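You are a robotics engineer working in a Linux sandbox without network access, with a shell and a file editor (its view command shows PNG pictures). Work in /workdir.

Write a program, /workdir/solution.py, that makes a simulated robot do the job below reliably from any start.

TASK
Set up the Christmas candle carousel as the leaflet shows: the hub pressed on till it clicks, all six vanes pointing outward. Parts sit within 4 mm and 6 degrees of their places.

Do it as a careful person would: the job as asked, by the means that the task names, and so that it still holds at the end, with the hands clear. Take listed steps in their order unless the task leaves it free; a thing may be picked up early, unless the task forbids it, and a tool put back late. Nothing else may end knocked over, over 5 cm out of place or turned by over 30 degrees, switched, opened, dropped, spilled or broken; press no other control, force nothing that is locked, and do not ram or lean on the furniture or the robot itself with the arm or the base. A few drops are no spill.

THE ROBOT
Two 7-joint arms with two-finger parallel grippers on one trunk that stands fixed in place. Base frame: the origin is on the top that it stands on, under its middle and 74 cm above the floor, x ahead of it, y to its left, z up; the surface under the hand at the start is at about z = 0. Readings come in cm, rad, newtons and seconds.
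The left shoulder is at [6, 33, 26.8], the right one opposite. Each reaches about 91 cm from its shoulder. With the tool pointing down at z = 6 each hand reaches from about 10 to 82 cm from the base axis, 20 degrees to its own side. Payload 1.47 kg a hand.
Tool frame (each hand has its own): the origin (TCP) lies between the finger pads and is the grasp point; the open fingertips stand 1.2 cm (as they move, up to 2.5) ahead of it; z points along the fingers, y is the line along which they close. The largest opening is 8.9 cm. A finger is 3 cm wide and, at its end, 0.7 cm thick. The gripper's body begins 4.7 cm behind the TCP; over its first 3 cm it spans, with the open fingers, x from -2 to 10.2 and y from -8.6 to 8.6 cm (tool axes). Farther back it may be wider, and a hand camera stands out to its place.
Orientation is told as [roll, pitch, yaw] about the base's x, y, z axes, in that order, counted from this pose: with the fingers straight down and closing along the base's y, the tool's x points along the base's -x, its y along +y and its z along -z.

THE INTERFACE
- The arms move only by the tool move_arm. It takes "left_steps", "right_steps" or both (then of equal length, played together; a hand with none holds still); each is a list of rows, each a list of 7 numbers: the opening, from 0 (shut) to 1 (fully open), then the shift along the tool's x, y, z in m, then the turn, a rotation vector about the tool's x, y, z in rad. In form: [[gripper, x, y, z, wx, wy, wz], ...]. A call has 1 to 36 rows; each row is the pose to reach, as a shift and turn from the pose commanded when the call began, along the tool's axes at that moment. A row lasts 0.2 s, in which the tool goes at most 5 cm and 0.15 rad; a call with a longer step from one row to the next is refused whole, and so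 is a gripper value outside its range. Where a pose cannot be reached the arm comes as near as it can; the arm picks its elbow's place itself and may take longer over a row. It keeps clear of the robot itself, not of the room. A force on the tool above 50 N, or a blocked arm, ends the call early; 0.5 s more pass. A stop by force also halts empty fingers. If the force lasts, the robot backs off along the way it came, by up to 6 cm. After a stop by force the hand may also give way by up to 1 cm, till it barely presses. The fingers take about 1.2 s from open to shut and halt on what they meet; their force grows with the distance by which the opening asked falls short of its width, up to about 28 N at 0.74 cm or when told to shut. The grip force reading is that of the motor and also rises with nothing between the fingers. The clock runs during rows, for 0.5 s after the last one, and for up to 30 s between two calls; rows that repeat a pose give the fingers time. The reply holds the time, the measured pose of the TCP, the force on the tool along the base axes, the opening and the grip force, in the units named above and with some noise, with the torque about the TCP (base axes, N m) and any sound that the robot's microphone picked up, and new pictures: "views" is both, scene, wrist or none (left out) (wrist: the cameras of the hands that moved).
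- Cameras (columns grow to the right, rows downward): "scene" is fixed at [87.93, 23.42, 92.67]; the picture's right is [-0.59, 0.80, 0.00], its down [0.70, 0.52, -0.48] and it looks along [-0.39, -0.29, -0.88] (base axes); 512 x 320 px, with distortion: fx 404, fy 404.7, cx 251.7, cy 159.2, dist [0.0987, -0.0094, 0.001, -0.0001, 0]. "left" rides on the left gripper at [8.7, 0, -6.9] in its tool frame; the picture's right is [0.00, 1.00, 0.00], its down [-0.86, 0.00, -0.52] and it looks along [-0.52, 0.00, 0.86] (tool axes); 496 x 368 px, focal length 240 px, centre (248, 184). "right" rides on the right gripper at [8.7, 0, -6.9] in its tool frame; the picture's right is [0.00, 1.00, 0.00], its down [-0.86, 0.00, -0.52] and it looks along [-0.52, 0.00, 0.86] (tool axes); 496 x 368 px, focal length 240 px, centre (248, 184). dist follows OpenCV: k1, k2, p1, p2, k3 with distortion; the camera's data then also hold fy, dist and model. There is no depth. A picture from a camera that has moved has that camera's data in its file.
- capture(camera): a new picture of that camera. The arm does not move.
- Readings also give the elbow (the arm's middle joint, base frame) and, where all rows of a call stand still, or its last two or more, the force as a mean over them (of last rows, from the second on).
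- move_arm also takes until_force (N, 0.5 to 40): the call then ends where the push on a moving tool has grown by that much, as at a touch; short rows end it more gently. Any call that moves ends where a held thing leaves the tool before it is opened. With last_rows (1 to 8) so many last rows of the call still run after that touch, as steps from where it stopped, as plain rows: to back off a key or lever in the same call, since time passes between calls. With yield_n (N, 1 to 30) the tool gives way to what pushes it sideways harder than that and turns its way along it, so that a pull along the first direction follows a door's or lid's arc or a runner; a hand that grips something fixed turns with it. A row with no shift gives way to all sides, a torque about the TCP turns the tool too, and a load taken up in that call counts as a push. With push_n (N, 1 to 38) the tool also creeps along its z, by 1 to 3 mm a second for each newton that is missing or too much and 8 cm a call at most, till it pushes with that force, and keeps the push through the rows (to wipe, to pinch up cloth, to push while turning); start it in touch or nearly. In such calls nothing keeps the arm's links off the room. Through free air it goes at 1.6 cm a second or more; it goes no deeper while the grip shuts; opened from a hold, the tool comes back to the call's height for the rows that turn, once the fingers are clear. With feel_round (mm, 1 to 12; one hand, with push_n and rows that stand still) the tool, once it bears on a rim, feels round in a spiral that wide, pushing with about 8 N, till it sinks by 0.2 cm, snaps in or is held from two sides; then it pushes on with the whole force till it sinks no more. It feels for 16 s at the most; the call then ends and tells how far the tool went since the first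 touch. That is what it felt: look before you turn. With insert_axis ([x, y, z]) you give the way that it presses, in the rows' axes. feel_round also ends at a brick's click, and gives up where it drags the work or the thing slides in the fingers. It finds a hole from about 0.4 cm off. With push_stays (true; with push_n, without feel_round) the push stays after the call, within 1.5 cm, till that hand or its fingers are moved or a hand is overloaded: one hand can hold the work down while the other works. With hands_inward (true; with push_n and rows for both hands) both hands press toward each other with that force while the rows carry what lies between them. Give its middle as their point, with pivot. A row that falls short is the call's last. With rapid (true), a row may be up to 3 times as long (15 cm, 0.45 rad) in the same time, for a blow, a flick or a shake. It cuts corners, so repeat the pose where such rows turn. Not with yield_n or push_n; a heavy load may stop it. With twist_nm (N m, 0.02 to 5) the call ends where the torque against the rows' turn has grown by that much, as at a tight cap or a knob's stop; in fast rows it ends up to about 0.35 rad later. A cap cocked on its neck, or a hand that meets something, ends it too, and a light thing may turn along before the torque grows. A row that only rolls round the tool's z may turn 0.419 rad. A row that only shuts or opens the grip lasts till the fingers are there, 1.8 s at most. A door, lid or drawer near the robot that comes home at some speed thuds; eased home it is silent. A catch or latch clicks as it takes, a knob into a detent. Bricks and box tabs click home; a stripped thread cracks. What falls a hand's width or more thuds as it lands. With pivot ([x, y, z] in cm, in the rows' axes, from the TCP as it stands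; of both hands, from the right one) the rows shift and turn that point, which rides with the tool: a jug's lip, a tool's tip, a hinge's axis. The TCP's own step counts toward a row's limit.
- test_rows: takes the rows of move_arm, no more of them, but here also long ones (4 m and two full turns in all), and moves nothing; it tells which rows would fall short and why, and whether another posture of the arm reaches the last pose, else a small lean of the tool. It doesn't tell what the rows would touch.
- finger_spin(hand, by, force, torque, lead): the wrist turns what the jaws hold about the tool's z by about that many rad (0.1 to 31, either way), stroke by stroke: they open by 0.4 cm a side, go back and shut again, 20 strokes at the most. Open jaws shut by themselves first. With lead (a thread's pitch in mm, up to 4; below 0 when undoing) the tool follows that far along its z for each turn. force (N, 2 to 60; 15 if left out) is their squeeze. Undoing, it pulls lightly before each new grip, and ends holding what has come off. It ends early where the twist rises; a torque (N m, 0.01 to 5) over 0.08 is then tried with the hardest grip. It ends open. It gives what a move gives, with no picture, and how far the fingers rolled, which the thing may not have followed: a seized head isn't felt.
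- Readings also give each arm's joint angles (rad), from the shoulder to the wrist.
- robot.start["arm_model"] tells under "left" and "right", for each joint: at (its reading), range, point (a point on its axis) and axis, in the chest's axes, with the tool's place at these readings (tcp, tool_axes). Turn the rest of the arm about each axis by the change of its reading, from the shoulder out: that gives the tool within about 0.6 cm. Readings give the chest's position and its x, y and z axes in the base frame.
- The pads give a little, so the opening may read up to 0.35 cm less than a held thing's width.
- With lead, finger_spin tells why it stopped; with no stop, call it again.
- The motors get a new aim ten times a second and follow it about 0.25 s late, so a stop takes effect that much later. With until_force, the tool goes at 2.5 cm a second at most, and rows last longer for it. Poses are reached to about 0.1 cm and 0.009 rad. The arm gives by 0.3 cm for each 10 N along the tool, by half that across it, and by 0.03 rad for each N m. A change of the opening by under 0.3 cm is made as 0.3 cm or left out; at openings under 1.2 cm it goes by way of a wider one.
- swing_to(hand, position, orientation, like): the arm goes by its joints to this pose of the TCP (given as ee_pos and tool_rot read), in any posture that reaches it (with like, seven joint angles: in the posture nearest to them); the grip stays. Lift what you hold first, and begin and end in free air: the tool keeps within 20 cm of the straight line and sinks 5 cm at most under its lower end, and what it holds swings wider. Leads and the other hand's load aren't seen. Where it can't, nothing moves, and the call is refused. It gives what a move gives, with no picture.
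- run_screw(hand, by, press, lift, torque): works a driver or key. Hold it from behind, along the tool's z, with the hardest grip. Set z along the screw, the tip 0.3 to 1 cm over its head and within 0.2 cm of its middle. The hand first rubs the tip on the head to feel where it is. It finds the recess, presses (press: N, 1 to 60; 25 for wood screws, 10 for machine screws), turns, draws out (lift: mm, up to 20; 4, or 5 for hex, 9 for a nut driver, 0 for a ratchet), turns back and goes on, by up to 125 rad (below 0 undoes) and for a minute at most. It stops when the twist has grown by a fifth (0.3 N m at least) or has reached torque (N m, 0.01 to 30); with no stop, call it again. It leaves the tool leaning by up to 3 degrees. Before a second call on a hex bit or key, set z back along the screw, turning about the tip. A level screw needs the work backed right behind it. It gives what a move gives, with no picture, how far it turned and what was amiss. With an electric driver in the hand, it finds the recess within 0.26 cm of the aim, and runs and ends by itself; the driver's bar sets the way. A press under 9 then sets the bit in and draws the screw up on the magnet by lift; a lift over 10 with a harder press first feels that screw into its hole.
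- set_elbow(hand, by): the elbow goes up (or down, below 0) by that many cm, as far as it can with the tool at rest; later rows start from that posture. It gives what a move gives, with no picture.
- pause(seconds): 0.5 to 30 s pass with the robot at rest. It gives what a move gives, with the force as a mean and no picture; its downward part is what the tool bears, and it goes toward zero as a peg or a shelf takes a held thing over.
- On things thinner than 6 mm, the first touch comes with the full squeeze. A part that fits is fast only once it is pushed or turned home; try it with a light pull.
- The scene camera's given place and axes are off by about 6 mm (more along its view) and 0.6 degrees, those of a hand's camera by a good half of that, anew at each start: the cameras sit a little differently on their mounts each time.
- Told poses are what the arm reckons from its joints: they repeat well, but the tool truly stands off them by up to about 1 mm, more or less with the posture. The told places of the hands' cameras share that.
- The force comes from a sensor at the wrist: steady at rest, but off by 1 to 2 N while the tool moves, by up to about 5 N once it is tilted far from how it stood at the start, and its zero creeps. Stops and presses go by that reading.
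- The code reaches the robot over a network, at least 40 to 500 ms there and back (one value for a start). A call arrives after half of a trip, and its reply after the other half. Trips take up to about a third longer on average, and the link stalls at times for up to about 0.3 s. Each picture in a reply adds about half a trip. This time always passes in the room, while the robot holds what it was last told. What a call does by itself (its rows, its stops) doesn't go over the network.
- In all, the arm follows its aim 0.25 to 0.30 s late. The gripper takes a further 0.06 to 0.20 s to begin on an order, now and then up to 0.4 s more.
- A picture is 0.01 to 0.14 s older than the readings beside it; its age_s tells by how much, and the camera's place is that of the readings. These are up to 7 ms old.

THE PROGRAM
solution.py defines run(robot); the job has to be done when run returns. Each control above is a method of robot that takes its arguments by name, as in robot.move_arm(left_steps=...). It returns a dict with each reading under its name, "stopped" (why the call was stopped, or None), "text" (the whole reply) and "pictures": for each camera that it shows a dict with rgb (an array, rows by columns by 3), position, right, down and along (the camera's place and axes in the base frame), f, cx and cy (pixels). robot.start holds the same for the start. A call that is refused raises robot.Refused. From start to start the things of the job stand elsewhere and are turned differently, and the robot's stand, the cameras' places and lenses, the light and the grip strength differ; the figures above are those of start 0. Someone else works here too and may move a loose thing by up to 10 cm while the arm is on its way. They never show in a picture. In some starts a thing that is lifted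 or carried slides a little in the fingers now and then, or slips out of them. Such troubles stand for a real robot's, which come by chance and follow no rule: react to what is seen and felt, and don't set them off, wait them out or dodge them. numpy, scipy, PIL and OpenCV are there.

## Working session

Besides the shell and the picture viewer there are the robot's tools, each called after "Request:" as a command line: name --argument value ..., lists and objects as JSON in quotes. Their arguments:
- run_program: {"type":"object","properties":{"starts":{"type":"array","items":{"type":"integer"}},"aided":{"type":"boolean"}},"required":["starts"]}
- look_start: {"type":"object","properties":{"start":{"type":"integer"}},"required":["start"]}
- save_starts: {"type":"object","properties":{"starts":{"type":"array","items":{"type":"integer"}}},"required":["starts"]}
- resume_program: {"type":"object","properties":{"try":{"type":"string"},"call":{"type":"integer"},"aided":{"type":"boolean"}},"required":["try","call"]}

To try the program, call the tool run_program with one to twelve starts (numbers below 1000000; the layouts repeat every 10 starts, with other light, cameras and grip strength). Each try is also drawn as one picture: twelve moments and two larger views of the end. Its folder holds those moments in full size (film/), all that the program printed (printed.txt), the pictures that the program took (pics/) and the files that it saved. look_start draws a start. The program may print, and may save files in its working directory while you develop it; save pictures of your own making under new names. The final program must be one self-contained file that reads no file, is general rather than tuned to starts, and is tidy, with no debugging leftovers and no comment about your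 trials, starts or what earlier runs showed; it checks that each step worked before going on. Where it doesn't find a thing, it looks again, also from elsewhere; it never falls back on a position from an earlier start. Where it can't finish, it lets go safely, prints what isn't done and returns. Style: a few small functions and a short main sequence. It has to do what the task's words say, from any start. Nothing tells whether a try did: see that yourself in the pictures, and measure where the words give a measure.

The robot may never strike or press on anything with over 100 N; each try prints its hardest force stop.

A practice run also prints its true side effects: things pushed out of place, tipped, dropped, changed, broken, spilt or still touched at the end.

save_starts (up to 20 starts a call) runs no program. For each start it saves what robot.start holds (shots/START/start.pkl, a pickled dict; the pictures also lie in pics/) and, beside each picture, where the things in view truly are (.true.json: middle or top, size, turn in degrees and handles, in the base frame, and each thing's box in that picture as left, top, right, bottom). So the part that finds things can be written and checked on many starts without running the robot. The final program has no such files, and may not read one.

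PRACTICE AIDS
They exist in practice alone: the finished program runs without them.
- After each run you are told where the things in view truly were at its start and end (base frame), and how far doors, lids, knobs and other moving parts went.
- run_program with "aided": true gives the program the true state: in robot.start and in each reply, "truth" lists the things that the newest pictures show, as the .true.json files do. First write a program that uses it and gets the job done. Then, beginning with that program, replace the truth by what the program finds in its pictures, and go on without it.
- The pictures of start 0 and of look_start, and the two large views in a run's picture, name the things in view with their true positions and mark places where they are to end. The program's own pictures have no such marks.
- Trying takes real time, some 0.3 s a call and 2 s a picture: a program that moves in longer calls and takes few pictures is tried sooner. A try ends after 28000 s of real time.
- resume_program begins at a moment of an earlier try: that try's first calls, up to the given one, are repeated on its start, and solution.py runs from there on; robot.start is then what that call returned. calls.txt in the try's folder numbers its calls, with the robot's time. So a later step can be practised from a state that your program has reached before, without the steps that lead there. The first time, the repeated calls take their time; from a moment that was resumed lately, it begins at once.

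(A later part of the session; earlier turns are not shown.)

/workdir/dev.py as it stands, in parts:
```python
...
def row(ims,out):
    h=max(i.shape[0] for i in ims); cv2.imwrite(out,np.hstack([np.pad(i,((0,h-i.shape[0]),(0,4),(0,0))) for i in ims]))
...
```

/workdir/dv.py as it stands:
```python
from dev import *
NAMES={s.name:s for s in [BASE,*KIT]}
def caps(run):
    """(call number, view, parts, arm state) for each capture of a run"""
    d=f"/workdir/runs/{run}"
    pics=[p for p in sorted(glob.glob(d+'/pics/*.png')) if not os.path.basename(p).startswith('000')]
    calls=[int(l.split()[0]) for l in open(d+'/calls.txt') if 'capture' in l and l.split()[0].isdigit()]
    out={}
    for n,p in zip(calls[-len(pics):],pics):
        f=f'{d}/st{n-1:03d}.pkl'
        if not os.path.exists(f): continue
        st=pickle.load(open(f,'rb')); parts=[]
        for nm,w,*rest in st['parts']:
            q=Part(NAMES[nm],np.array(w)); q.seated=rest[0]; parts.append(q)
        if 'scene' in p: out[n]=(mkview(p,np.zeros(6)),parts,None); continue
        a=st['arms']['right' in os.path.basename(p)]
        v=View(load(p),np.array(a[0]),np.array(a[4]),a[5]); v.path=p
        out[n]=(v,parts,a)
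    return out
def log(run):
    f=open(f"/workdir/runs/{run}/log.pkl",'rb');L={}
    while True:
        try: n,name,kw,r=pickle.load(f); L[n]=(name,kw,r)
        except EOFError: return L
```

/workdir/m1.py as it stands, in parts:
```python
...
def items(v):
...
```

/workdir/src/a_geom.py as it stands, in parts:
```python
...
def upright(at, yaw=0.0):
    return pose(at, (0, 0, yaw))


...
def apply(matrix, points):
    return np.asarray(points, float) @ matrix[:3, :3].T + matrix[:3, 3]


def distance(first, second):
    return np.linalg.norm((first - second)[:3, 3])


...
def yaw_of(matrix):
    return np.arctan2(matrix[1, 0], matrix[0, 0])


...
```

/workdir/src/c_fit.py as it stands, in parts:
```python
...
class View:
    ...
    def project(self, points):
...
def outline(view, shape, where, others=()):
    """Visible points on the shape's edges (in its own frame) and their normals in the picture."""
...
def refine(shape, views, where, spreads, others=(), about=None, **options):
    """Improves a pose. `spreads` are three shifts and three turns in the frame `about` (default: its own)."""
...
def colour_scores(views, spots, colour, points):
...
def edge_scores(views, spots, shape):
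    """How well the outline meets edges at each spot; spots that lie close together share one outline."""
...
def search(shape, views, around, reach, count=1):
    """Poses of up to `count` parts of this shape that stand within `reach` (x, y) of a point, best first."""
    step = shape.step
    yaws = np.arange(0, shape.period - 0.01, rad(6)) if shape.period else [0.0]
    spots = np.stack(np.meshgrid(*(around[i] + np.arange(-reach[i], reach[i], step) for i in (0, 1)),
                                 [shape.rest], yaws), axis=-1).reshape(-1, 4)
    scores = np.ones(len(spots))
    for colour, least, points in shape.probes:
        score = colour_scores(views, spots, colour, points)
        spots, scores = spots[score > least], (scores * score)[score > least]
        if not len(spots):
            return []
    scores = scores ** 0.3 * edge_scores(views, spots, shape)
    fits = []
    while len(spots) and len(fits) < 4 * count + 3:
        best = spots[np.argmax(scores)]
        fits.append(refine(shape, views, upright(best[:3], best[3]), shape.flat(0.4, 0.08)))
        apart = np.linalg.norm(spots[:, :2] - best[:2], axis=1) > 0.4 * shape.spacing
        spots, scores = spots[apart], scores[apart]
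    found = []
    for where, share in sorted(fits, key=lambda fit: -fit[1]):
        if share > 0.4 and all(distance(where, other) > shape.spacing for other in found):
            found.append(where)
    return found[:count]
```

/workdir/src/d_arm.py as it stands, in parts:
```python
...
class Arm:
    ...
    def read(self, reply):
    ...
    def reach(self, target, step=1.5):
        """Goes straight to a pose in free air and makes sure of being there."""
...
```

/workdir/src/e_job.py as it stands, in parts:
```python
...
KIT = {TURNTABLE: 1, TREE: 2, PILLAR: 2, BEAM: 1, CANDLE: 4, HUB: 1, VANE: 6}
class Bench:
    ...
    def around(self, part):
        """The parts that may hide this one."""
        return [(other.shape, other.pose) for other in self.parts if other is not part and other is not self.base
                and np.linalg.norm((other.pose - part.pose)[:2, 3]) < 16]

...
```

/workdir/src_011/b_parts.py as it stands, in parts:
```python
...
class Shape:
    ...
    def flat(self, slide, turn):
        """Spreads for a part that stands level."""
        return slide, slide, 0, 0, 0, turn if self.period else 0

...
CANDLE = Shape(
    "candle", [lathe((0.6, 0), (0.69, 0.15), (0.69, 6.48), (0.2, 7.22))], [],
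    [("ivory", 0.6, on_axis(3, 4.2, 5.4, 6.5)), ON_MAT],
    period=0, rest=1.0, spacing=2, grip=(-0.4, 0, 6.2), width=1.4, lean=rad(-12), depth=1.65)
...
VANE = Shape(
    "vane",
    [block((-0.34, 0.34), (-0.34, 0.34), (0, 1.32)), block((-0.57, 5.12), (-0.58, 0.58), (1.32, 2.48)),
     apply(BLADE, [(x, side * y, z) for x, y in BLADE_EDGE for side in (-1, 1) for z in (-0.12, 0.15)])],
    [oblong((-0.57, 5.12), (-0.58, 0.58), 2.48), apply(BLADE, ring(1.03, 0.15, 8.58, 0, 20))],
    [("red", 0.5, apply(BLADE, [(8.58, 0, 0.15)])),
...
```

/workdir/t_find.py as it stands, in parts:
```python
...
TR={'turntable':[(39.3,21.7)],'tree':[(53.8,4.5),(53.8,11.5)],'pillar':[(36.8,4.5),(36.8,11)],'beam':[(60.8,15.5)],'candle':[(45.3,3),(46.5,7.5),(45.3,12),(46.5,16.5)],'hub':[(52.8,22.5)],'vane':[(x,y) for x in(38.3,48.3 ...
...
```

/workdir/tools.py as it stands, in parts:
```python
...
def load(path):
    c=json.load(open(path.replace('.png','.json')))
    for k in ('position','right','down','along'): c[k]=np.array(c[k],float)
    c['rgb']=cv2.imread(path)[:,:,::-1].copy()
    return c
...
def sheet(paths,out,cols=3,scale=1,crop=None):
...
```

```bash
cd /workdir && cat > t_sv.py <<'E'
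from dv import *
def svviews(run):
    C=caps(run); ks=sorted(C)
    d=glob.glob(f'/workdir/runs/{run}/')[0]
    first=[k for k in ks if len(C[k][1])>1][0]
    pre=[k for k in ks if k<first]
    st=pickle.load(open(f'{d}/st{first-1:03d}.pkl','rb'))
    V=[]
    for k in pre:
        v=C[k][0]
        if 'scene' in v.path: continue
        v.mount=np.array(st['arms']['right' in os.path.basename(v.path)][0]); V.append(v)
    return V,C[first][1]
if __name__=='__main__':
    ims=[]
    for run in ('013_start14','013_start5'):
        V,P=svviews(run); print(len(V))
        for v in (V[4],V[5],V[10],V[11]):
            im=np.clip((v.picture['rgb'][:,:,::-1]/255.)**(1/1.4)*255,0,255).astype(np.uint8).copy()
            for p in P:
                if p.shape is CANDLE:
                    pts,_=outline(v,CANDLE,p.pose)
                    for u in v.project(apply(p.pose,pts)): cv2.circle(im,(int(u[0]),int(u[1])),0,(255,255,0))
            ims.append(im)
    sheet(ims,'v/a.png',4)
E
sed -i 's#glob.glob(f./workdir/runs/{run}\*.)\[0\]$#f"/workdir/runs/{run}"#; s#glob.glob(f./workdir/runs/{run}\*/log.pkl.)\[0\]#f"/workdir/runs/{run}/log.pkl"#' dv.py; grep -n "runs" dv.py; python3 t_sv.py
```

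```text
5:    d=f"/workdir/runs/{run}"
21:    f=open(f"/workdir/runs/{run}/log.pkl",'rb');L={}
12
12
```

View /workdir/v/a.png

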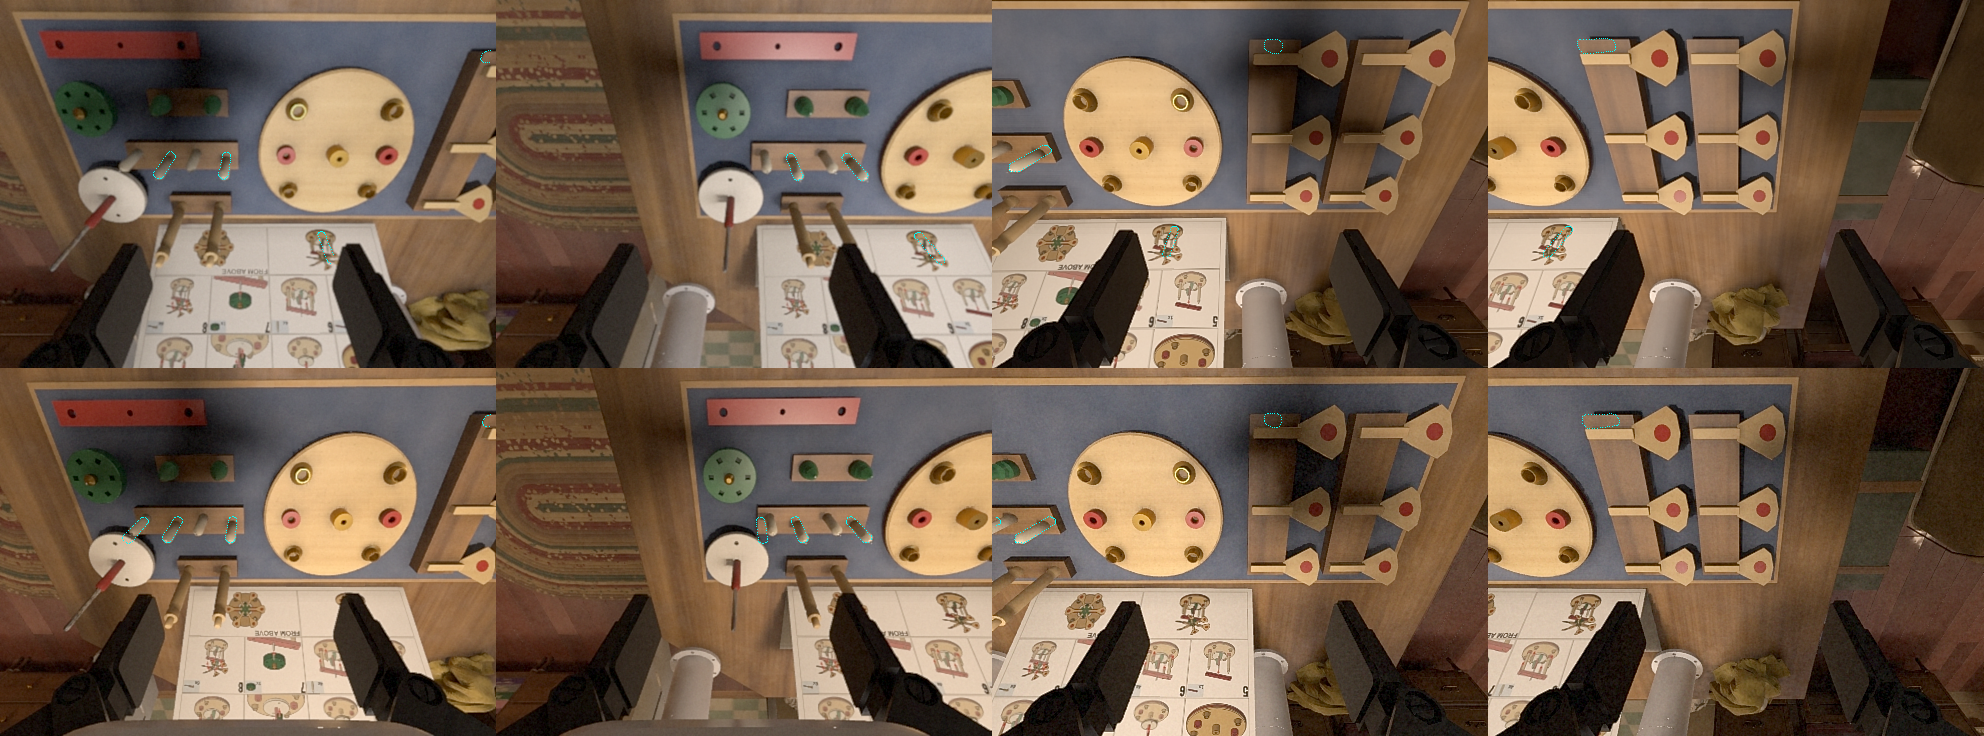

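```bash
cd /workdir && cat > t_sv2.py <<'E'
from t_sv import *
from t_find import TR
RUNS=[f'013_start{i}' for i in range(3,15)]+[f'011_start{i}' for i in range(3)]
def cands(shape,views,around,reach,n):
    step=shape.step
    spots=np.stack(np.meshgrid(*(around[i]+np.arange(-reach[i],reach[i],step) for i in (0,1)),[shape.rest],[0.]),axis=-1).reshape(-1,4)
    scores=np.ones(len(spots))
    for colour,least,points in shape.probes:
        score=colour_scores(views,spots,colour,points); spots,scores=spots[score>least],(scores*score)[score>least]
    scores=scores**.3*edge_scores(views,spots,shape); out=[]
    while len(spots) and len(out)<n:
        b=spots[np.argmax(scores)]; w,sh=refine(shape,views,upright(b[:3],b[3]),shape.flat(.4,.08)); out.append((w,sh,scores.max()))
        a=np.linalg.norm(spots[:,:2]-b[:2],axis=1)>.4*shape.spacing; spots,scores=spots[a],scores[a]
    return out
if __name__=='__main__':
  for run in RUNS:
    V,P=svviews(run); dx=5*(int(run.split('start')[1])%10 in(1,9))
    for name,W in (('wide',[V[4],V[5],V[10],V[11]]),('all',V)):
        T,F=[],[]
        for w,sh,sc in cands(CANDLE,W,(46.8+dx,-13.5),(22,50),19):
            e=min(np.hypot(w[0,3]-x-dx,w[1,3]-y) for x,y in TR['candle']); sp=np.array([[*w[:3,3],0]])
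            f=(sh,*[colour_scores(W,sp,c,p)[0] for c,_,p in CANDLE.probes])
            (T if e<.4 else F).append((round(w[0,3]-dx),round(w[1,3]),*[round(float(x),2) for x in f]))
        print(run[-7:],name,'T',[t[1:] for t in sorted({t[:2]:t for t in T}.values())],'F',sorted(F,key=lambda t:-t[2])[:2])
E
python3 t_sv2.py
```

```text
_start3 wide T [(3, 0.65, 0.85, 0.65), (12, 0.52, 0.9, 0.55), (7, 0.51, 0.86, 0.61), (16, 0.62, 1.0, 0.58)] F [(45, 18, 0.48, 0.75, 0.48), (29, -14, 0.48, 0.76, 0.22)]
_start3 all T [(3, 0.63, 0.95, 0.6), (12, 0.52, 0.96, 0.53), (7, 0.51, 0.95, 0.61), (16, 0.52, 1.0, 0.59)] F [(29, -14, 0.43, 0.73, 0.21), (29, -13, 0.4, 0.76, 0.21)]
_start4 wide T [(3, 0.6, 0.87, 0.64), (12, 0.5, 0.81, 0.49), (16, 0.56, 0.99, 0.56), (7, 0.51, 0.83, 0.56)] F [(60, -32, 0.58, 0.56, 0.34), (45, 18, 0.48, 0.67, 0.48)]
_start4 all T [(3, 0.58, 0.95, 0.6), (12, 0.49, 0.94, 0.51), (16, 0.47, 1.0, 0.57), (8, 0.48, 0.94, 0.58)] F [(46, 18, 0.36, 0.73, 0.5), (45, 18, 0.35, 0.74, 0.52)]
_start5 wide T [(3, 0.63, 0.89, 0.64), (12, 0.55, 0.8, 0.49), (7, 0.5, 0.91, 0.59), (16, 0.56, 1.0, 0.54)] F [(45, 18, 0.56, 0.68, 0.5), (60, -46, 0.52, 0.47, 0.21)]
_start5 all T [(3, 0.62, 0.96, 0.61), (12, 0.48, 0.93, 0.52), (7, 0.5, 0.97, 0.6), (16, 0.52, 1.0, 0.54)] F [(29, -20, 0.4, 0.77, 0.24), (45, 16, 0.39, 0.51, 0.56)]
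_start6 wide T [(3, 0.63, 0.9, 0.67), (12, 0.47, 0.88, 0.62), (7, 0.52, 0.9, 0.6), (16, 0.63, 1.0, 0.63)] F [(60, -32, 0.51, 0.5, 0.38), (45, 18, 0.47, 0.74, 0.52)]
_start6 all T [(3, 0.63, 0.96, 0.63), (12, 0.46, 0.96, 0.56), (16, 0.5, 1.0, 0.6), (7, 0.51, 0.96, 0.6)] F [(45, 16, 0.37, 0.59, 0.6), (45, 20, 0.36, 0.55, 0.41)]
_start7 wide T [(3, 0.61, 0.86, 0.64), (12, 0.52, 0.88, 0.49), (7, 0.47, 0.93, 0.58), (16, 0.58, 1.0, 0.53)] F [(45, 18, 0.45, 0.62, 0.46), (46, 18, 0.4, 0.27, 0.52)]
_start7 all T [(3, 0.59, 0.95, 0.6), (12, 0.48, 0.96, 0.52), (7, 0.47, 0.97, 0.59), (16, 0.49, 1.0, 0.56)] F [(45, 16, 0.37, 0.51, 0.53), (45, 13, 0.36, 0.77, 0.58)]
_start8 wide T [(3, 0.64, 0.87, 0.64), (12, 0.58, 0.77, 0.5), (7, 0.48, 0.9, 0.61), (16, 0.55, 1.0, 0.58)] F [(45, 18, 0.45, 0.67, 0.5), (46, 17, 0.42, 0.88, 0.58)]
_start8 all T [(3, 0.61, 0.96, 0.59), (12, 0.52, 0.93, 0.5), (16, 0.47, 1.0, 0.59), (7, 0.49, 0.97, 0.59)] F [(45, 18, 0.36, 0.74, 0.49), (45, 13, 0.35, 0.77, 0.57)]
_start9 wide T [(3, 0.63, 0.84, 0.63), (12, 0.56, 0.75, 0.51), (7, 0.47, 0.84, 0.61), (16, 0.61, 1.0, 0.54)] F [(30, -26, 0.49, 0.75, 0.27), (45, 18, 0.45, 0.75, 0.47)]
_start9 all T [(3, 0.6, 0.94, 0.59), (12, 0.52, 0.92, 0.51), (7, 0.51, 0.95, 0.61), (16, 0.5, 1.0, 0.56)] F [(45, 16, 0.39, 0.67, 0.57), (46, 18, 0.36, 0.84, 0.47)]
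start10 wide T [(3, 0.61, 0.89, 0.65), (12, 0.5, 0.82, 0.51), (16, 0.58, 1.0, 0.58), (17, 0.58, 1.0, 0.57), (7, 0.43, 0.82, 0.57)] F [(45, 18, 0.39, 0.75, 0.54), (47, 18, 0.34, 0.53, 0.54)]
start10 all T [(3, 0.57, 0.96, 0.6), (12, 0.47, 0.94, 0.5), (16, 0.47, 1.0, 0.54), (7, 0.46, 0.94, 0.56)] F [(45, 16, 0.33, 0.6, 0.53), (45, 18, 0.32, 0.72, 0.44)]
start11 wide T [(3, 0.57, 0.84, 0.61), (12, 0.44, 0.78, 0.47), (7, 0.47, 0.84, 0.53), (16, 0.57, 0.88, 0.47)] F [(45, 18, 0.46, 0.54, 0.47), (60, -32, 0.45, 0.66, 0.37)]
start11 all T [(3, 0.23, 0.97, 0.56), (12, 0.45, 0.92, 0.51), (7, 0.45, 0.94, 0.57), (16, 0.5, 0.96, 0.52)] F [(45, 13, 0.35, 0.72, 0.56), (45, 16, 0.35, 0.55, 0.55)]
start12 wide T [(3, 0.67, 0.87, 0.68), (12, 0.49, 0.87, 0.61), (7, 0.55, 0.9, 0.58), (16, 0.55, 1.0, 0.59)] F [(60, -32, 0.52, 0.76, 0.41), (26, -13, 0.44, 0.58, 0.21)]
start12 all T [(3, 0.62, 0.96, 0.63), (12, 0.48, 0.96, 0.56), (7, 0.52, 0.96, 0.59), (16, 0.51, 1.0, 0.59)] F [(45, 13, 0.33, 0.79, 0.61), (45, 18, 0.32, 0.66, 0.54)]
start13 wide T [(3, 0.6, 0.83, 0.63), (12, 0.49, 0.79, 0.56), (7, 0.44, 0.81, 0.61), (8, 0.44, 0.8, 0.61), (16, 0.59, 0.98, 0.56), (17, 0.59, 0.97, 0.56)] F [(45, 18, 0.47, 0.73, 0.52), (32, -25, 0.35, 0.67, 0.39)]
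start13 all T [(3, 0.52, 0.94, 0.6), (12, 0.39, 0.93, 0.53), (16, 0.39, 0.99, 0.58), (8, 0.42, 0.93, 0.61)] F [(45, 18, 0.35, 0.7, 0.51), (45, 4, 0.32, 0.78, 0.71)]
start14 wide T [(3, 0.63, 1.0, 0.69), (12, 0.52, 1.0, 0.54), (7, 0.38, 1.0, 0.61), (16, 0.55, 1.0, 0.65)] F [(60, -32, 0.55, 0.57, 0.35), (45, 18, 0.49, 0.73, 0.66)]
start14 all T [(3, 0.6, 1.0, 0.61), (12, 0.51, 1.0, 0.52), (16, 0.48, 1.0, 0.64), (7, 0.47, 1.0, 0.61)] F [(28, -15, 0.39, 0.74, 0.34), (29, -14, 0.37, 0.71, 0.38)]
_start0 wide T [(3, 0.63, 0.87, 0.64), (12, 0.45, 0.86, 0.59), (7, 0.48, 0.9, 0.6), (16, 0.56, 1.0, 0.54)] F [(45, 18, 0.5, 0.71, 0.48), (45, 18, 0.47, 0.79, 0.46)]
_start0 all T [(3, 0.6, 0.95, 0.6), (12, 0.48, 0.95, 0.54), (7, 0.47, 0.96, 0.6), (8, 0.45, 0.95, 0.62), (16, 0.49, 1.0, 0.57)] F [(45, 16, 0.39, 0.57, 0.56), (46, 18, 0.35, 0.82, 0.49)]
_start1 wide T [(3, 0.67, 0.85, 0.64), (12, 0.34, 0.8, 0.63), (8, 0.56, 0.85, 0.59), (17, 0.59, 1.0, 0.51)] F [(45, 18, 0.46, 0.64, 0.45), (46, 18, 0.37, 0.65, 0.42)]
_start1 all T [(3, 0.62, 0.95, 0.59), (12, 0.29, 0.98, 0.52), (8, 0.52, 0.95, 0.59), (16, 0.49, 1.0, 0.55), (17, 0.51, 1.0, 0.55)] F [(45, 18, 0.37, 0.72, 0.5), (45, 16, 0.35, 0.56, 0.58)]
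_start2 wide T [(3, 0.64, 0.83, 0.64), (12, 0.55, 0.79, 0.55), (7, 0.53, 0.81, 0.6), (16, 0.6, 0.96, 0.55)] F [(45, 18, 0.47, 0.78, 0.5), (45, 18, 0.42, 0.74, 0.51)]
_start2 all T [(3, 0.62, 0.94, 0.61), (12, 0.52, 0.93, 0.52), (7, 0.48, 0.94, 0.6), (16, 0.51, 0.98, 0.58)] F [(45, 16, 0.38, 0.56, 0.58), (45, 14, 0.35, 0.6, 0.6)]
```

```bash
cd /workdir && blk(){ awk -v p="PICK #$2 " 'index($0,p)==1{f=1;print;next} /^PICK/{f=0} f' runs/$1/printed.txt | grep -v "force': [68]" | sed 's/ el\[.*j7 [-0-9.]*//; s/stopped in row//' | cut -c1-175; }; blk 013_start14 61; blk 013_start7 60; blk 013_start13 226;  blk 013_start10 224 | grep -v "fit hub"
```

```text
PICK #61 tree right [53.8  11.38  1.4 ] yaw90.0 tilt[0. 0.]
  #63 fit tree [53.82 11.38  1.4 ] yaw90.0 tilt[0. 0.] moved[ 0.01 -0.02  0.  ] [0. 0. 0.] share 0.67 TRUE-est [-0.02  0.12  0.  ] yaw90.0 tilt0
  #70 fit turntable [ 46.79 -13.62   3.14] yaw-178.5 tilt[-0.  0.] moved[ 0.07 -0.01  0.01] [-0.  -0.3  1. ] share 0.83 TRUE-est [0.02 0.12 0.06] yaw92.0 tilt0
  #70 fit tree [ 50.31 -13.72   9.34] yaw-179.7 tilt[-0.4  0.3] moved[0.02 0.1  0.05] [ 0.3 -0.   0.1] share 0.62 TRUE-est [ 0.01  0.11 -0.03] yaw180.0 tilt0
  #70 fit tree [ 50.33 -13.72   9.38] yaw-179.7 tilt[0.3 0.3] moved[-0.    0.1   0.09] [ 0.3 -0.7  0.1] share 0.60 TRUE-est [-0.05  0.11 -0.08] yaw180.0 tilt0
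   #72 t198 r {'until_force': 7} [50.91, -13.39, 10.11] F[0.7, 0.2, 1.1] g2.39  10 (right hand): touch
  #76 fit turntable [ 46.79 -13.64   3.13] yaw-178.6 tilt[-0.2  0. ] moved[-0.    0.02 -0.02] [ 0.   0.1 -0. ] share 0.78 TRUE-est [0.04 0.13 0.07] yaw92.0 tilt0
  #76 fit tree [ 50.35 -13.59   9.27] yaw-178.5 tilt[0.  0.2] moved[-0.01  0.07 -0.02] [ 0.3 -0.   0.1] share 0.61 TRUE-est [-0.05  0.09 -0.07] yaw-179.0 tilt2
  #76 fit tree [ 50.3  -13.58   9.28] yaw-178.5 tilt[1.5 0.1] moved[ 0.04  0.06 -0.01] [ 0.1 -1.4  0.1] share 0.64 TRUE-est [-0.07  0.08 -0.08] yaw-179.0 tilt2
   #78 t212 r {'until_force': 7} [50.86, -13.43, 10.1] F[0.1, 0.2, 1.2] g2.39  10 (right hand): touch
  #82 fit turntable [ 46.81 -13.62   3.12] yaw-178.2 tilt[-0.2  0.1] moved[-0.03 -0.02 -0.  ] [ 0.  -0.   0.4] share 0.77 TRUE-est [0.01 0.11 0.08] yaw92.0 tilt0
  #82 fit tree [ 50.34 -13.5    9.27] yaw-178.9 tilt[-0.1  0.3] moved[-0.01 -0.01 -0.01] [ 0.1 -0.   0. ] share 0.57 TRUE-est [-0.03  0.08 -0.07] yaw-179.0 tilt2
  #82 fit tree [ 50.34 -13.5    9.29] yaw-178.9 tilt[1.1 0.3] moved[-0.01 -0.01  0.02] [ 0.1 -1.2  0. ] share 0.59 TRUE-est [-0.09  0.08 -0.09] yaw-179.0 tilt2
   #84 t226 r {'until_force': 7} [50.79, -13.33, 10.1] F[0.0, 0.2, 1.4] g2.39  11 (right hand): touch
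  #88 fit turntable [ 46.83 -13.64   3.12] yaw-178.0 tilt[-0.3  0. ] moved[-0.01  0.02 -0.01] [-0.   0.1  0.2] share 0.80 TRUE-est [0.02 0.14 0.08] yaw92.0 tilt0
  #88 fit tree [ 50.42 -13.53   9.28] yaw-177.8 tilt[-0.1 -0.1] moved[-0.01  0.02 -0.01] [ 0.1 -0.   0. ] share 0.58 TRUE-est [-0.02  0.13 -0.08] yaw-178.0 tilt2
  #88 fit tree [ 50.4  -13.53   9.3 ] yaw-177.8 tilt[ 1.3 -0.1] moved[0.02 0.02 0.01] [ 0.1 -1.4  0.1] share 0.58 TRUE-est [-0.06  0.13 -0.1 ] yaw-178.0 tilt2
   #90 t242 r {'until_force': 7} [51.06, -13.34, 9.3] F[1.5, 0.1, 3.3] g2.39 
  release #92 at [ 50.52 -13.63   5.51] yaw180.0 tilt[-0.5  0.2]
  #95 fit tree [ 50.49 -13.56   5.53] yaw-180.0 tilt[-0.6  0.3] moved[ 0.03 -0.07  0.03] [ 0.1  0.2 -0. ] share 0.79 TRUE-est [-0.06  0.15 -0.03] yaw179.0 tilt0
  inplace True tree off[-0.12 -0.08  0.07] [0.3 0.3 0.1]
PICK #60 tree left [53.82 11.4   1.4 ] yaw-90.0 tilt[0. 0.]
  #63 fit tree [53.82 11.47  1.4 ] yaw-90.0 tilt[0. 0.] moved[-0.07 -0.    0.  ] [0. 0. 0.] share 0.86 TRUE-est [-0.02  0.03  0.  ] yaw90.0 tilt0
  #71 fit turntable [ 46.82 -13.55   3.12] yaw-179.1 tilt[0.3 0.1] moved[-0.11 -0.01 -0.  ] [ 0.2 -0.   0.3] share 0.75 TRUE-est [-0.06  0.02  0.08] yaw91.0 tilt0
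  #71 fit tree [ 43.25 -13.56   9.35] yaw0.7 tilt[0.2 0.2] moved[0.04 0.04 0.1 ] [-0.2 -0.  -0.1] share 0.42 TRUE-est [-0.06 -0.05  0.05] yaw-166.0 tilt0
  #71 fit tree [ 43.18 -13.58   9.44] yaw0.6 tilt[-0.5  0.5] moved[-0.03  0.02  0.2 ] [-0.5 -0.7 -0.2] share 0.52 TRUE-est [ 0.05 -0.05 -0.04] yaw-166.0 tilt0
   #73 t193 l {'until_force': 7} [42.81, -13.71, 9.14] F[-1.4, 0.7, 4.4] g2.36 
  release #74 at [ 43.23 -13.58   5.47] yaw0.8 tilt[0.1 0.3]
  #77 fit tree [ 43.24 -13.76   5.48] yaw0.8 tilt[ 0.2 -0.3] moved[ 0.   -0.17  0.  ] [ 0.6  0.1 -0. ] share 0.73 TRUE-est [-0.05 -0.03  0.02] yaw-163.0 tilt0
  inplace True tree off[-0.03 -0.16  0.01] [ 0.5 -0.1 -0.1]
PICK #226 vane right [ 38.29 -30.03   2.3 ] yaw-90.3 tilt[0. 0.]
  #229 fit vane [ 38.36 -30.09   2.3 ] yaw-90.1 tilt[0. 0.] moved[0.05 0.07 0.  ] [0.  0.  0.2] share 0.78 TRUE-est [-0.05  0.12  0.  ] yaw-90.0 tilt0
  #236 fit hub [ 46.94 -13.56  19.07] yaw88.8 tilt[-0.6  0.8] moved[-0.02 -0.04 -0.04] [-1.1  0.7 -1.4] share 0.76
  #236 fit vane [ 44.67 -12.28  24.08] yaw149.8 tilt[ 0.5 -0.3] moved[-0.03  0.01 -0.03] [-0.4  0.   0. ] share 0.74 TRUE-est [ 0.16 -0.09 -0.03] yaw150.0 tilt1
  #236 fit vane [ 44.7  -12.28  24.08] yaw149.8 tilt[ 0.7 -0.4] moved[-0.06  0.   -0.02] [-0.4 -0.2  0. ] share 0.81 TRUE-est [ 0.12 -0.08 -0.05] yaw150.0 tilt1
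   #238 t567 r {'until_force': 7} [43.46, -11.3, 25.08] F[-0.2, 0.3, 0.5] g1.21  12 (right hand): touch
  #242 fit hub [ 46.93 -13.6   19.04] yaw89.0 tilt[-1.4  1.1] moved[-0.04  0.02 -0.03] [-0.8  0.3  0.2] share 0.82
  #242 fit vane [ 44.72 -12.25  23.97] yaw148.7 tilt[-0.6  0.9] moved[-0.05  0.   -0.06] [-0.1  0.2  0. ] share 0.55 TRUE-est [ 0.08 -0.04 -0.08] yaw149.0 tilt3
  #242 fit vane [ 44.76 -12.28  23.9 ] yaw148.7 tilt[-0.9  1.1] moved[-0.1  -0.   -0.13] [-0.   0.5 -0. ] share 0.68 TRUE-est [ 0.05 -0.02  0.03] yaw149.0 tilt3
   #244 t576 r {'until_force': 7} [43.24, -11.3, 25.02] F[0.2, 0.5, 0.2] g1.21  13 (right hand): touch
  #248 fit hub [ 46.91 -13.57  19.02] yaw89.0 tilt[-1.6  1. ] moved[ 0.03  0.01 -0.02] [-0.2 -0.   0. ] share 0.84
  #248 fit vane [ 44.69 -12.25  24.  ] yaw148.7 tilt[-1.1  1.1] moved[ 0.   -0.04  0.01] [-0.1 -0.  -0. ] share 0.63 TRUE-est [ 0.02 -0.04  0.04] yaw149.0 tilt3
  #248 fit vane [ 44.77 -12.3   24.11] yaw148.7 tilt[-1.4  1.3] moved[-0.09 -0.04  0.12] [-0.   0.4 -0. ] share 0.72 TRUE-est [-0.05 -0.   -0.04] yaw149.0 tilt3
   #250 t586 r {'until_force': 7} [43.08, -11.25, 23.79] F[-0.6, 0.5, 5.0] g1.21 
  release #251 at [ 44.61 -12.18  19.68] yaw149.1 tilt[-1.6  1. ]
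  #254 fit vane [ 44.63 -12.19  19.68] yaw148.9 tilt[-1.5  0.9] moved[-0.02 -0.01 -0.  ] [-0.1 -0.2 -0.2] share 0.84 TRUE-est [ 0.01  0.01 -0.13] yaw149.0 tilt3
  inplace True vane off[ 0.05 -0.01  0.07] [-0.  -0.2 -0.1]
PICK #224 vane right [ 38.31 -30.15   2.3 ] yaw-90.1 tilt[0. 0.]
  #227 fit vane [ 38.32 -30.13   2.3 ] yaw-90.0 tilt[0. 0.] moved[-0.01  0.01  0.  ] [0.  0.  0.1] share 0.83 TRUE-est [-0.02  0.16  0.  ] yaw-90.0 tilt0
  #234 fit vane [ 44.71 -12.34  24.08] yaw149.3 tilt[ 0.7 -0.2] moved[-0.02  0.07 -0.01] [-0. -0.  0.] share 0.67 TRUE-est [ 0.08  0.03 -0.04] yaw149.0 tilt1
  #234 fit vane [ 44.71 -12.34  24.06] yaw149.3 tilt[ 0.8 -0.3] moved[-0.01  0.07 -0.03] [-0.1 -0.2  0. ] share 0.65 TRUE-est [ 0.08  0.03 -0.04] yaw149.0 tilt1
   #236 t657 r {'until_force': 7} [43.45, -11.44, 25.08] F[-0.4, 0.4, 0.5] g1.19  11 (right hand): touch
  #240 fit vane [ 44.72 -12.3   24.01] yaw148.8 tilt[-0.6  0.7] moved[-0.01 -0.   -0.01] [-0.1 -0.   0. ] share 0.77 TRUE-est [ 0.09  0.03 -0.04] yaw149.0 tilt1
  #240 fit vane [ 44.72 -12.3   24.01] yaw148.8 tilt[-0.6  0.6] moved[-0.02 -0.   -0.01] [-0.1 -0.   0. ] share 0.75 TRUE-est [ 0.09  0.03 -0.04] yaw149.0 tilt1
   #242 t670 r {'until_force': 7} [43.32, -11.36, 23.8] F[-2.1, 0.7, 5.5] g1.19 
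  release #243 at [ 44.68 -12.28  19.72] yaw149.3 tilt[-1.2  0.9]
  #246 fit vane [ 44.67 -12.28  19.7 ] yaw149.2 tilt[-1.8  1.2] moved[ 0.    0.01 -0.02] [-0.   0.7 -0.1] share 0.78 TRUE-est [-0.02  0.02 -0.1 ] yaw149.0 tilt3
  inplace True vane off[ 0.01 -0.01  0.06] [-0.   0.5 -0.2]
```

```bash
cd /workdir && ls -l --time-style=full-iso runs/013_start3/film.png runs/013_start13/film.png runs/013_start3/st003.pkl | cut -c30- && cat > t_hold.py <<'E'
from dv import *
import time
def held(run):
    """captures taken with a load in that hand"""
    L=log(run); out=[]
    for n,(v,parts,a) in caps(run).items():
        if a and a[2] is not None:
            p=parts[a[2]]; T=[t for t in (L[n][2].get('truth') or []) if p.shape.name in t['name']]
            c=apply(p.pose,(5.13 if p.shape is VANE else 0,0,p.shape.height/2))
            t=min(T,key=lambda t:np.linalg.norm(c-t['centre'])) if T else None
            out.append((n,v,parts,p,np.array(a[4]),t))
    return out
if __name__=='__main__':
    ims=[]
    for run,ns in (('013_start4',[178]),('013_start11',[167]),('013_start12',[167]),('013_start3',[167,168,169,170])):
        for n,v,parts,p,tool,t in held(run):
            if n in ns:
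                im=np.clip((v.picture['rgb'][:,:,::-1]/255.)**(1/1.4)*255,0,255).astype(np.uint8).copy()
                im=cv2.resize(im,None,fx=2,fy=2,interpolation=cv2.INTER_CUBIC)
                pts,_=outline(v,p.shape,p.pose)
                for u in v.project(apply(p.pose,pts)): cv2.circle(im,(int(u[0]*2+.5),int(u[1]*2+.5)),0,(255,255,0))
                ims.append(im[200:736,280:712]); print(run,n,t)
    row(ims,'v/a.png')
E
python3 t_hold.py
```

```text
210 1970-01-01 00:00:00.000000000 +0000 runs/013_start13/film.png
436 1970-01-01 00:00:00.000000000 +0000 runs/013_start3/film.png
070 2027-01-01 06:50:13.891847032 +0000 runs/013_start3/st003.pkl
013_start4 178 {'name': 'short ivory candle', 'centre': [40.7, -6.9, 11.3], 'size': [1.4, 1.4, 7.2], 'yaw': 77.0, 'tilt': 17, 'foot_top_z': [7.6, 15.0]}
013_start11 167 {'name': 'short ivory candle', 'centre': [45.7, -6.9, 11.4], 'size': [1.4, 1.4, 7.2], 'yaw': 83.0, 'tilt': 17, 'foot_top_z': [7.7, 15.1]}
013_start12 167 {'name': 'short ivory candle', 'centre': [40.6, -6.9, 11.3], 'size': [1.4, 1.4, 7.2], 'yaw': 76.0, 'tilt': 14, 'foot_top_z': [7.6, 15.0]}
013_start3 169 {'name': 'short ivory candle', 'centre': [40.4, -7.0, 11.3], 'size': [1.4, 1.4, 7.2], 'yaw': 60.0, 'tilt': 0, 'foot_top_z': [7.7, 14.9]}
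```

View /workdir/v/a.png

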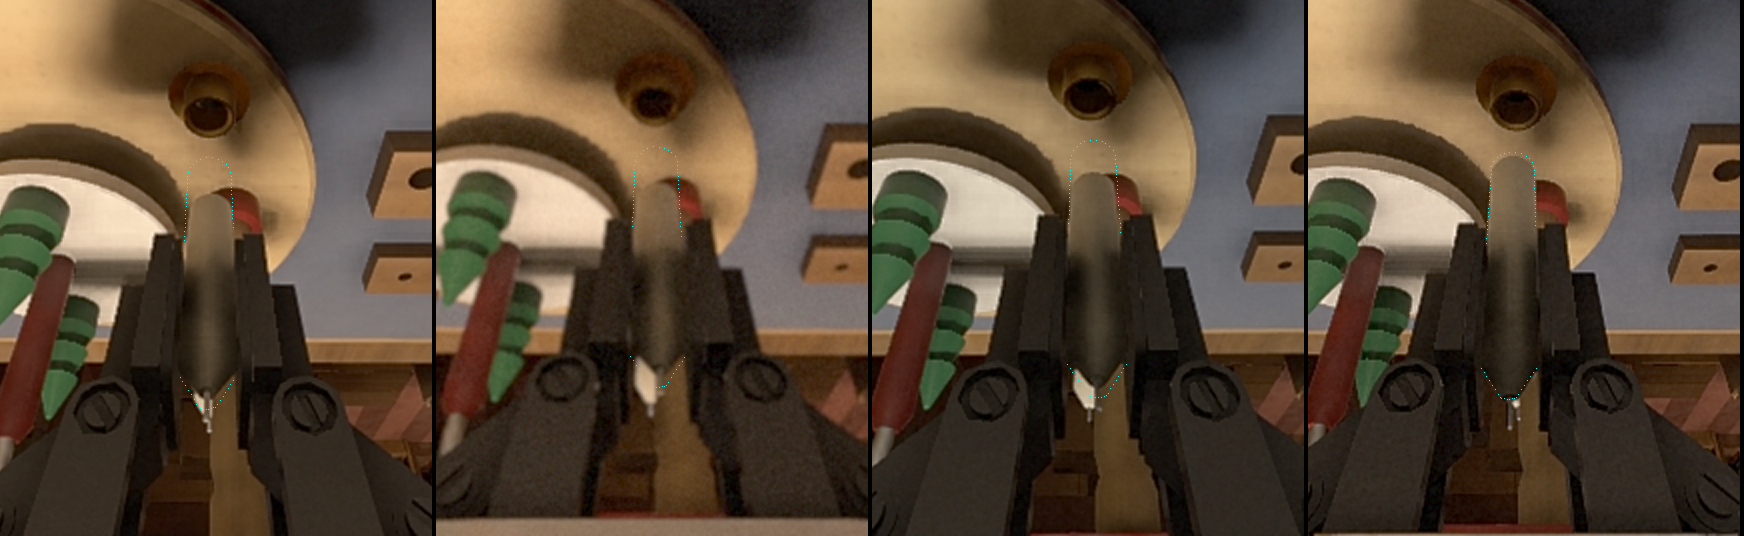

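```bash
cd /workdir && cat > slips.py <<'E'
from dv import *
import re
for d in sorted(glob.glob(f'runs/{sys.argv[1]}*'),key=lambda s:int(s.split('start')[1])):
    run=os.path.basename(d); L=log(run); out=[]; last=None; bias=np.zeros(3); seen=set(); npk=0
    for n in sorted(L):
        nm,kw,r=L[n]
        if r.get('stopped') and 'as much as was asked' not in r['stopped']: out.append(f"#{n} STOP {r['stopped'][:70]}")
        if r.get('heard') and 'snap' not in str(r['heard']): out.append(f"#{n} HEARD {r['heard']}")
        f=f'{d}/st{n-1:03d}.pkl'
        if nm!='capture' or kw['camera']=='scene' or not os.path.exists(f) or not r.get('truth'): continue
        st=pickle.load(open(f,'rb')); a=st['arms'][kw['camera']=='right']
        if a[2] is None or a[2] in seen: continue
        seen.add(a[2]); S=NAMES[st['parts'][a[2]][0]]; w=np.array(st['parts'][a[2]][1])
        c=apply(w,(5.13 if S is VANE else 0,0,S.height/2)); T=[t for t in r['truth'] if S.name in t['name']]
        if not T: continue
        t=min(T,key=lambda t:np.linalg.norm(c-t['centre'])); e=np.array(a[4])[:3,:3].T@(t['centre']-c); npk+=1
        if np.abs(e).max()>.22 or t['tilt']>1: out.append(f"#{n} {S.name} {e.round(2).tolist()} t{t['tilt']}")
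    print(run,npk,'; '.join(out))
E
python3 slips.py 01[13]
```

```text
011_start0 11 #120 pillar [0.07, 0.05, 0.23] t1
011_start1 11 #40 turntable [-0.22, 0.04, -0.01] t1; #280 vane [0.01, 0.07, -0.02] t2
011_start2 11 #142 beam [0.02, -0.04, 0.31] t0
013_start3 16 #219 vane [-0.16, -0.06, -0.01] t2; #280 vane [0.04, -0.05, 0.03] t2
013_start4 9 #178 candle [-0.44, 0.02, -0.05] t17
013_start5 9 
013_start6 9 #168 candle [-0.25, 0.07, 0.0] t18
013_start7 16 #218 vane [-0.16, 0.05, -0.01] t2; #234 vane [0.22, -0.02, -0.05] t2; #266 vane [0.04, -0.01, -0.07] t2
013_start8 16 
013_start9 9 
013_start10 16 #255 vane [-0.1, -0.02, -0.03] t2; #285 vane [0.17, -0.04, 0.02] t2
013_start11 9 #167 candle [-0.45, 0.03, 0.01] t17
013_start12 9 #167 candle [-0.27, 0.05, 0.03] t14
013_start13 16 #263 vane [0.01, -0.0, -0.01] t3
013_start14 8 
```

```bash
cd /workdir && python3 - <<'E'
p='src/c_fit.py'; s=open(p).read()
old=s[s.index("    scores = np.ones(len(spots))\n    for colour, least"):]
new='''    colours = np.ones(len(spots))
    for colour, least, points in shape.probes:
        score = colour_scores(views, spots, colour, points)
        spots, colours = spots[score > least], (colours * score)[score > least]
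        if not len(spots):
            return []
    scores, fits, found = colours ** 0.5 * edge_scores(views, spots, shape), [], []
    while scores.any() and len(fits) < 4 * count + 3:
        best = spots[np.argmax(scores)]
        where, share = refine(shape, views, upright(best[:3], best[3]), shape.flat(0.4, 0.08))
        spot = np.array([[*where[:3, 3], yaw_of(where)]])
        colour = np.prod([colour_scores(views, spot, colour, points) for colour, _, points in shape.probes])
        fits += [(share * colour, where)] if share > 0.35 else []
        scores[np.linalg.norm(spots[:, :2] - best[:2], axis=1) < 0.4 * shape.spacing] = 0
    for _, where in sorted(fits, key=lambda fit: -fit[0]):
        if all(distance(where, other) > shape.spacing for other in found):
            found.append(where)
    return found[:count]


'''
new=new.replace("    while scores.any() and len(fits) < 4 * count + 3:\n        best","    for _ in range(4 * count + 3):\n        if not scores.any():\n            break\n        best")
open(p,'w').write(s.replace(old,new))
E
cat > t_sv3.py <<'E'
from t_sv import *
from t_find import TR
import time
RUNS=sorted(os.path.basename(d) for a in sys.argv[1:] for d in glob.glob(f'runs/{a}*'))
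for run in RUNS:
    V,P=svviews(run); dx=5*(int(run.split('start')[1])%10 in(1,9)); t=time.time(); o=[]
    for S,c in KIT.items():
        r=search(S,V,(46.8+dx,-13.5),(22,50),c+1); m=[]
        for w in r:
            e=min(np.hypot(w[0,3]-x-dx,w[1,3]-y) for x,y in TR[S.name]); sp=np.array([[*w[:3,3],yaw_of(w)]])
            sh=refine(S,V,w,S.flat(.1,.01))[1]; m.append((e,sh,sh*np.prod([colour_scores(V,sp,cc,p) for cc,_,p in S.probes])))
        ok=len(m)>=c and all(x[0]<.35 for x in m[:c])
        o.append(f"{S.name[:3]}{'' if ok else ' BAD'} {min(x[1] for x in m[:c]):.2f}/{min(x[2] for x in m[:c]):.2f}"+(f">{m[c][2]:.2f}" if len(m)>c else '') if m else S.name+' NONE')
    print(run,round(time.time()-t),' '.join(o),flush=True)
E
python3 t_sv3.py 011 013
```

```text
011_start0 49 tur 0.79/0.66 tre 0.70/0.60 pil 0.52/0.23 bea 0.95/0.95>0.24 can 0.48/0.25 hub 0.73/0.67 van 0.76/0.76
011_start1 58 tur 0.77/0.70 tre 0.66/0.56 pil 0.51/0.21 bea 0.90/0.89>0.30 can 0.51/0.24 hub 0.72/0.66 van 0.67/0.65
011_start2 48 tur 0.84/0.76 tre 0.71/0.61 pil 0.59/0.27 bea 0.90/0.90>0.20 can 0.49/0.26>0.13 hub 0.79/0.72 van 0.69/0.69
013_start10 55 tur 0.74/0.66 tre 0.64/0.51 pil 0.50/0.21 bea 0.91/0.81>0.22 can 0.46/0.22 hub 0.70/0.64 van 0.69/0.67
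013_start11 51 tur 0.78/0.74 tre 0.65/0.53 pil 0.51/0.22 bea 0.88/0.88>0.30 can 0.44/0.21 hub 0.67/0.60 van 0.65/0.65
013_start12 45 tur 0.83/0.79 tre 0.72/0.62 pil 0.58/0.29 bea 0.93/0.86 can 0.48/0.26 hub 0.79/0.73 van 0.71/0.71
013_start13 46 tur 0.71/0.62 tre 0.50/0.43 pil 0.38/0.17 bea 0.83/0.81>0.25 can 0.38/0.19 hub 0.70/0.65 van 0.73/0.73
013_start14 38 tur 0.83/0.61 tre 0.70/0.61 pil 0.55/0.26 bea 0.95/0.82>0.18 can 0.47/0.27>0.10 hub 0.79/0.72 van 0.73/0.73
013_start3 41 tur 0.84/0.76 tre 0.72/0.62 pil 0.59/0.25 bea 0.95/0.93>0.26 can 0.52/0.26 hub 0.80/0.73 van 0.77/0.77
013_start4 41 tur 0.83/0.76 tre 0.72/0.62 pil 0.52/0.23 bea 0.96/0.94>0.27 can 0.47/0.24 hub 0.76/0.69 van 0.75/0.56
013_start5 37 tur 0.81/0.66 tre 0.72/0.62 pil 0.54/0.25 bea 0.94/0.91>0.26 can 0.49/0.24>0.10 hub 0.77/0.71 van 0.72/0.71
013_start6 34 tur 0.82/0.66 tre 0.70/0.61 pil 0.55/0.26 bea 0.90/0.80 can 0.46/0.25>0.08 hub 0.77/0.70 van 0.75/0.57
Still running in the background as job /tmp/bash_jobs.1000/cf6b3f4578a5 (pid 4049).
```

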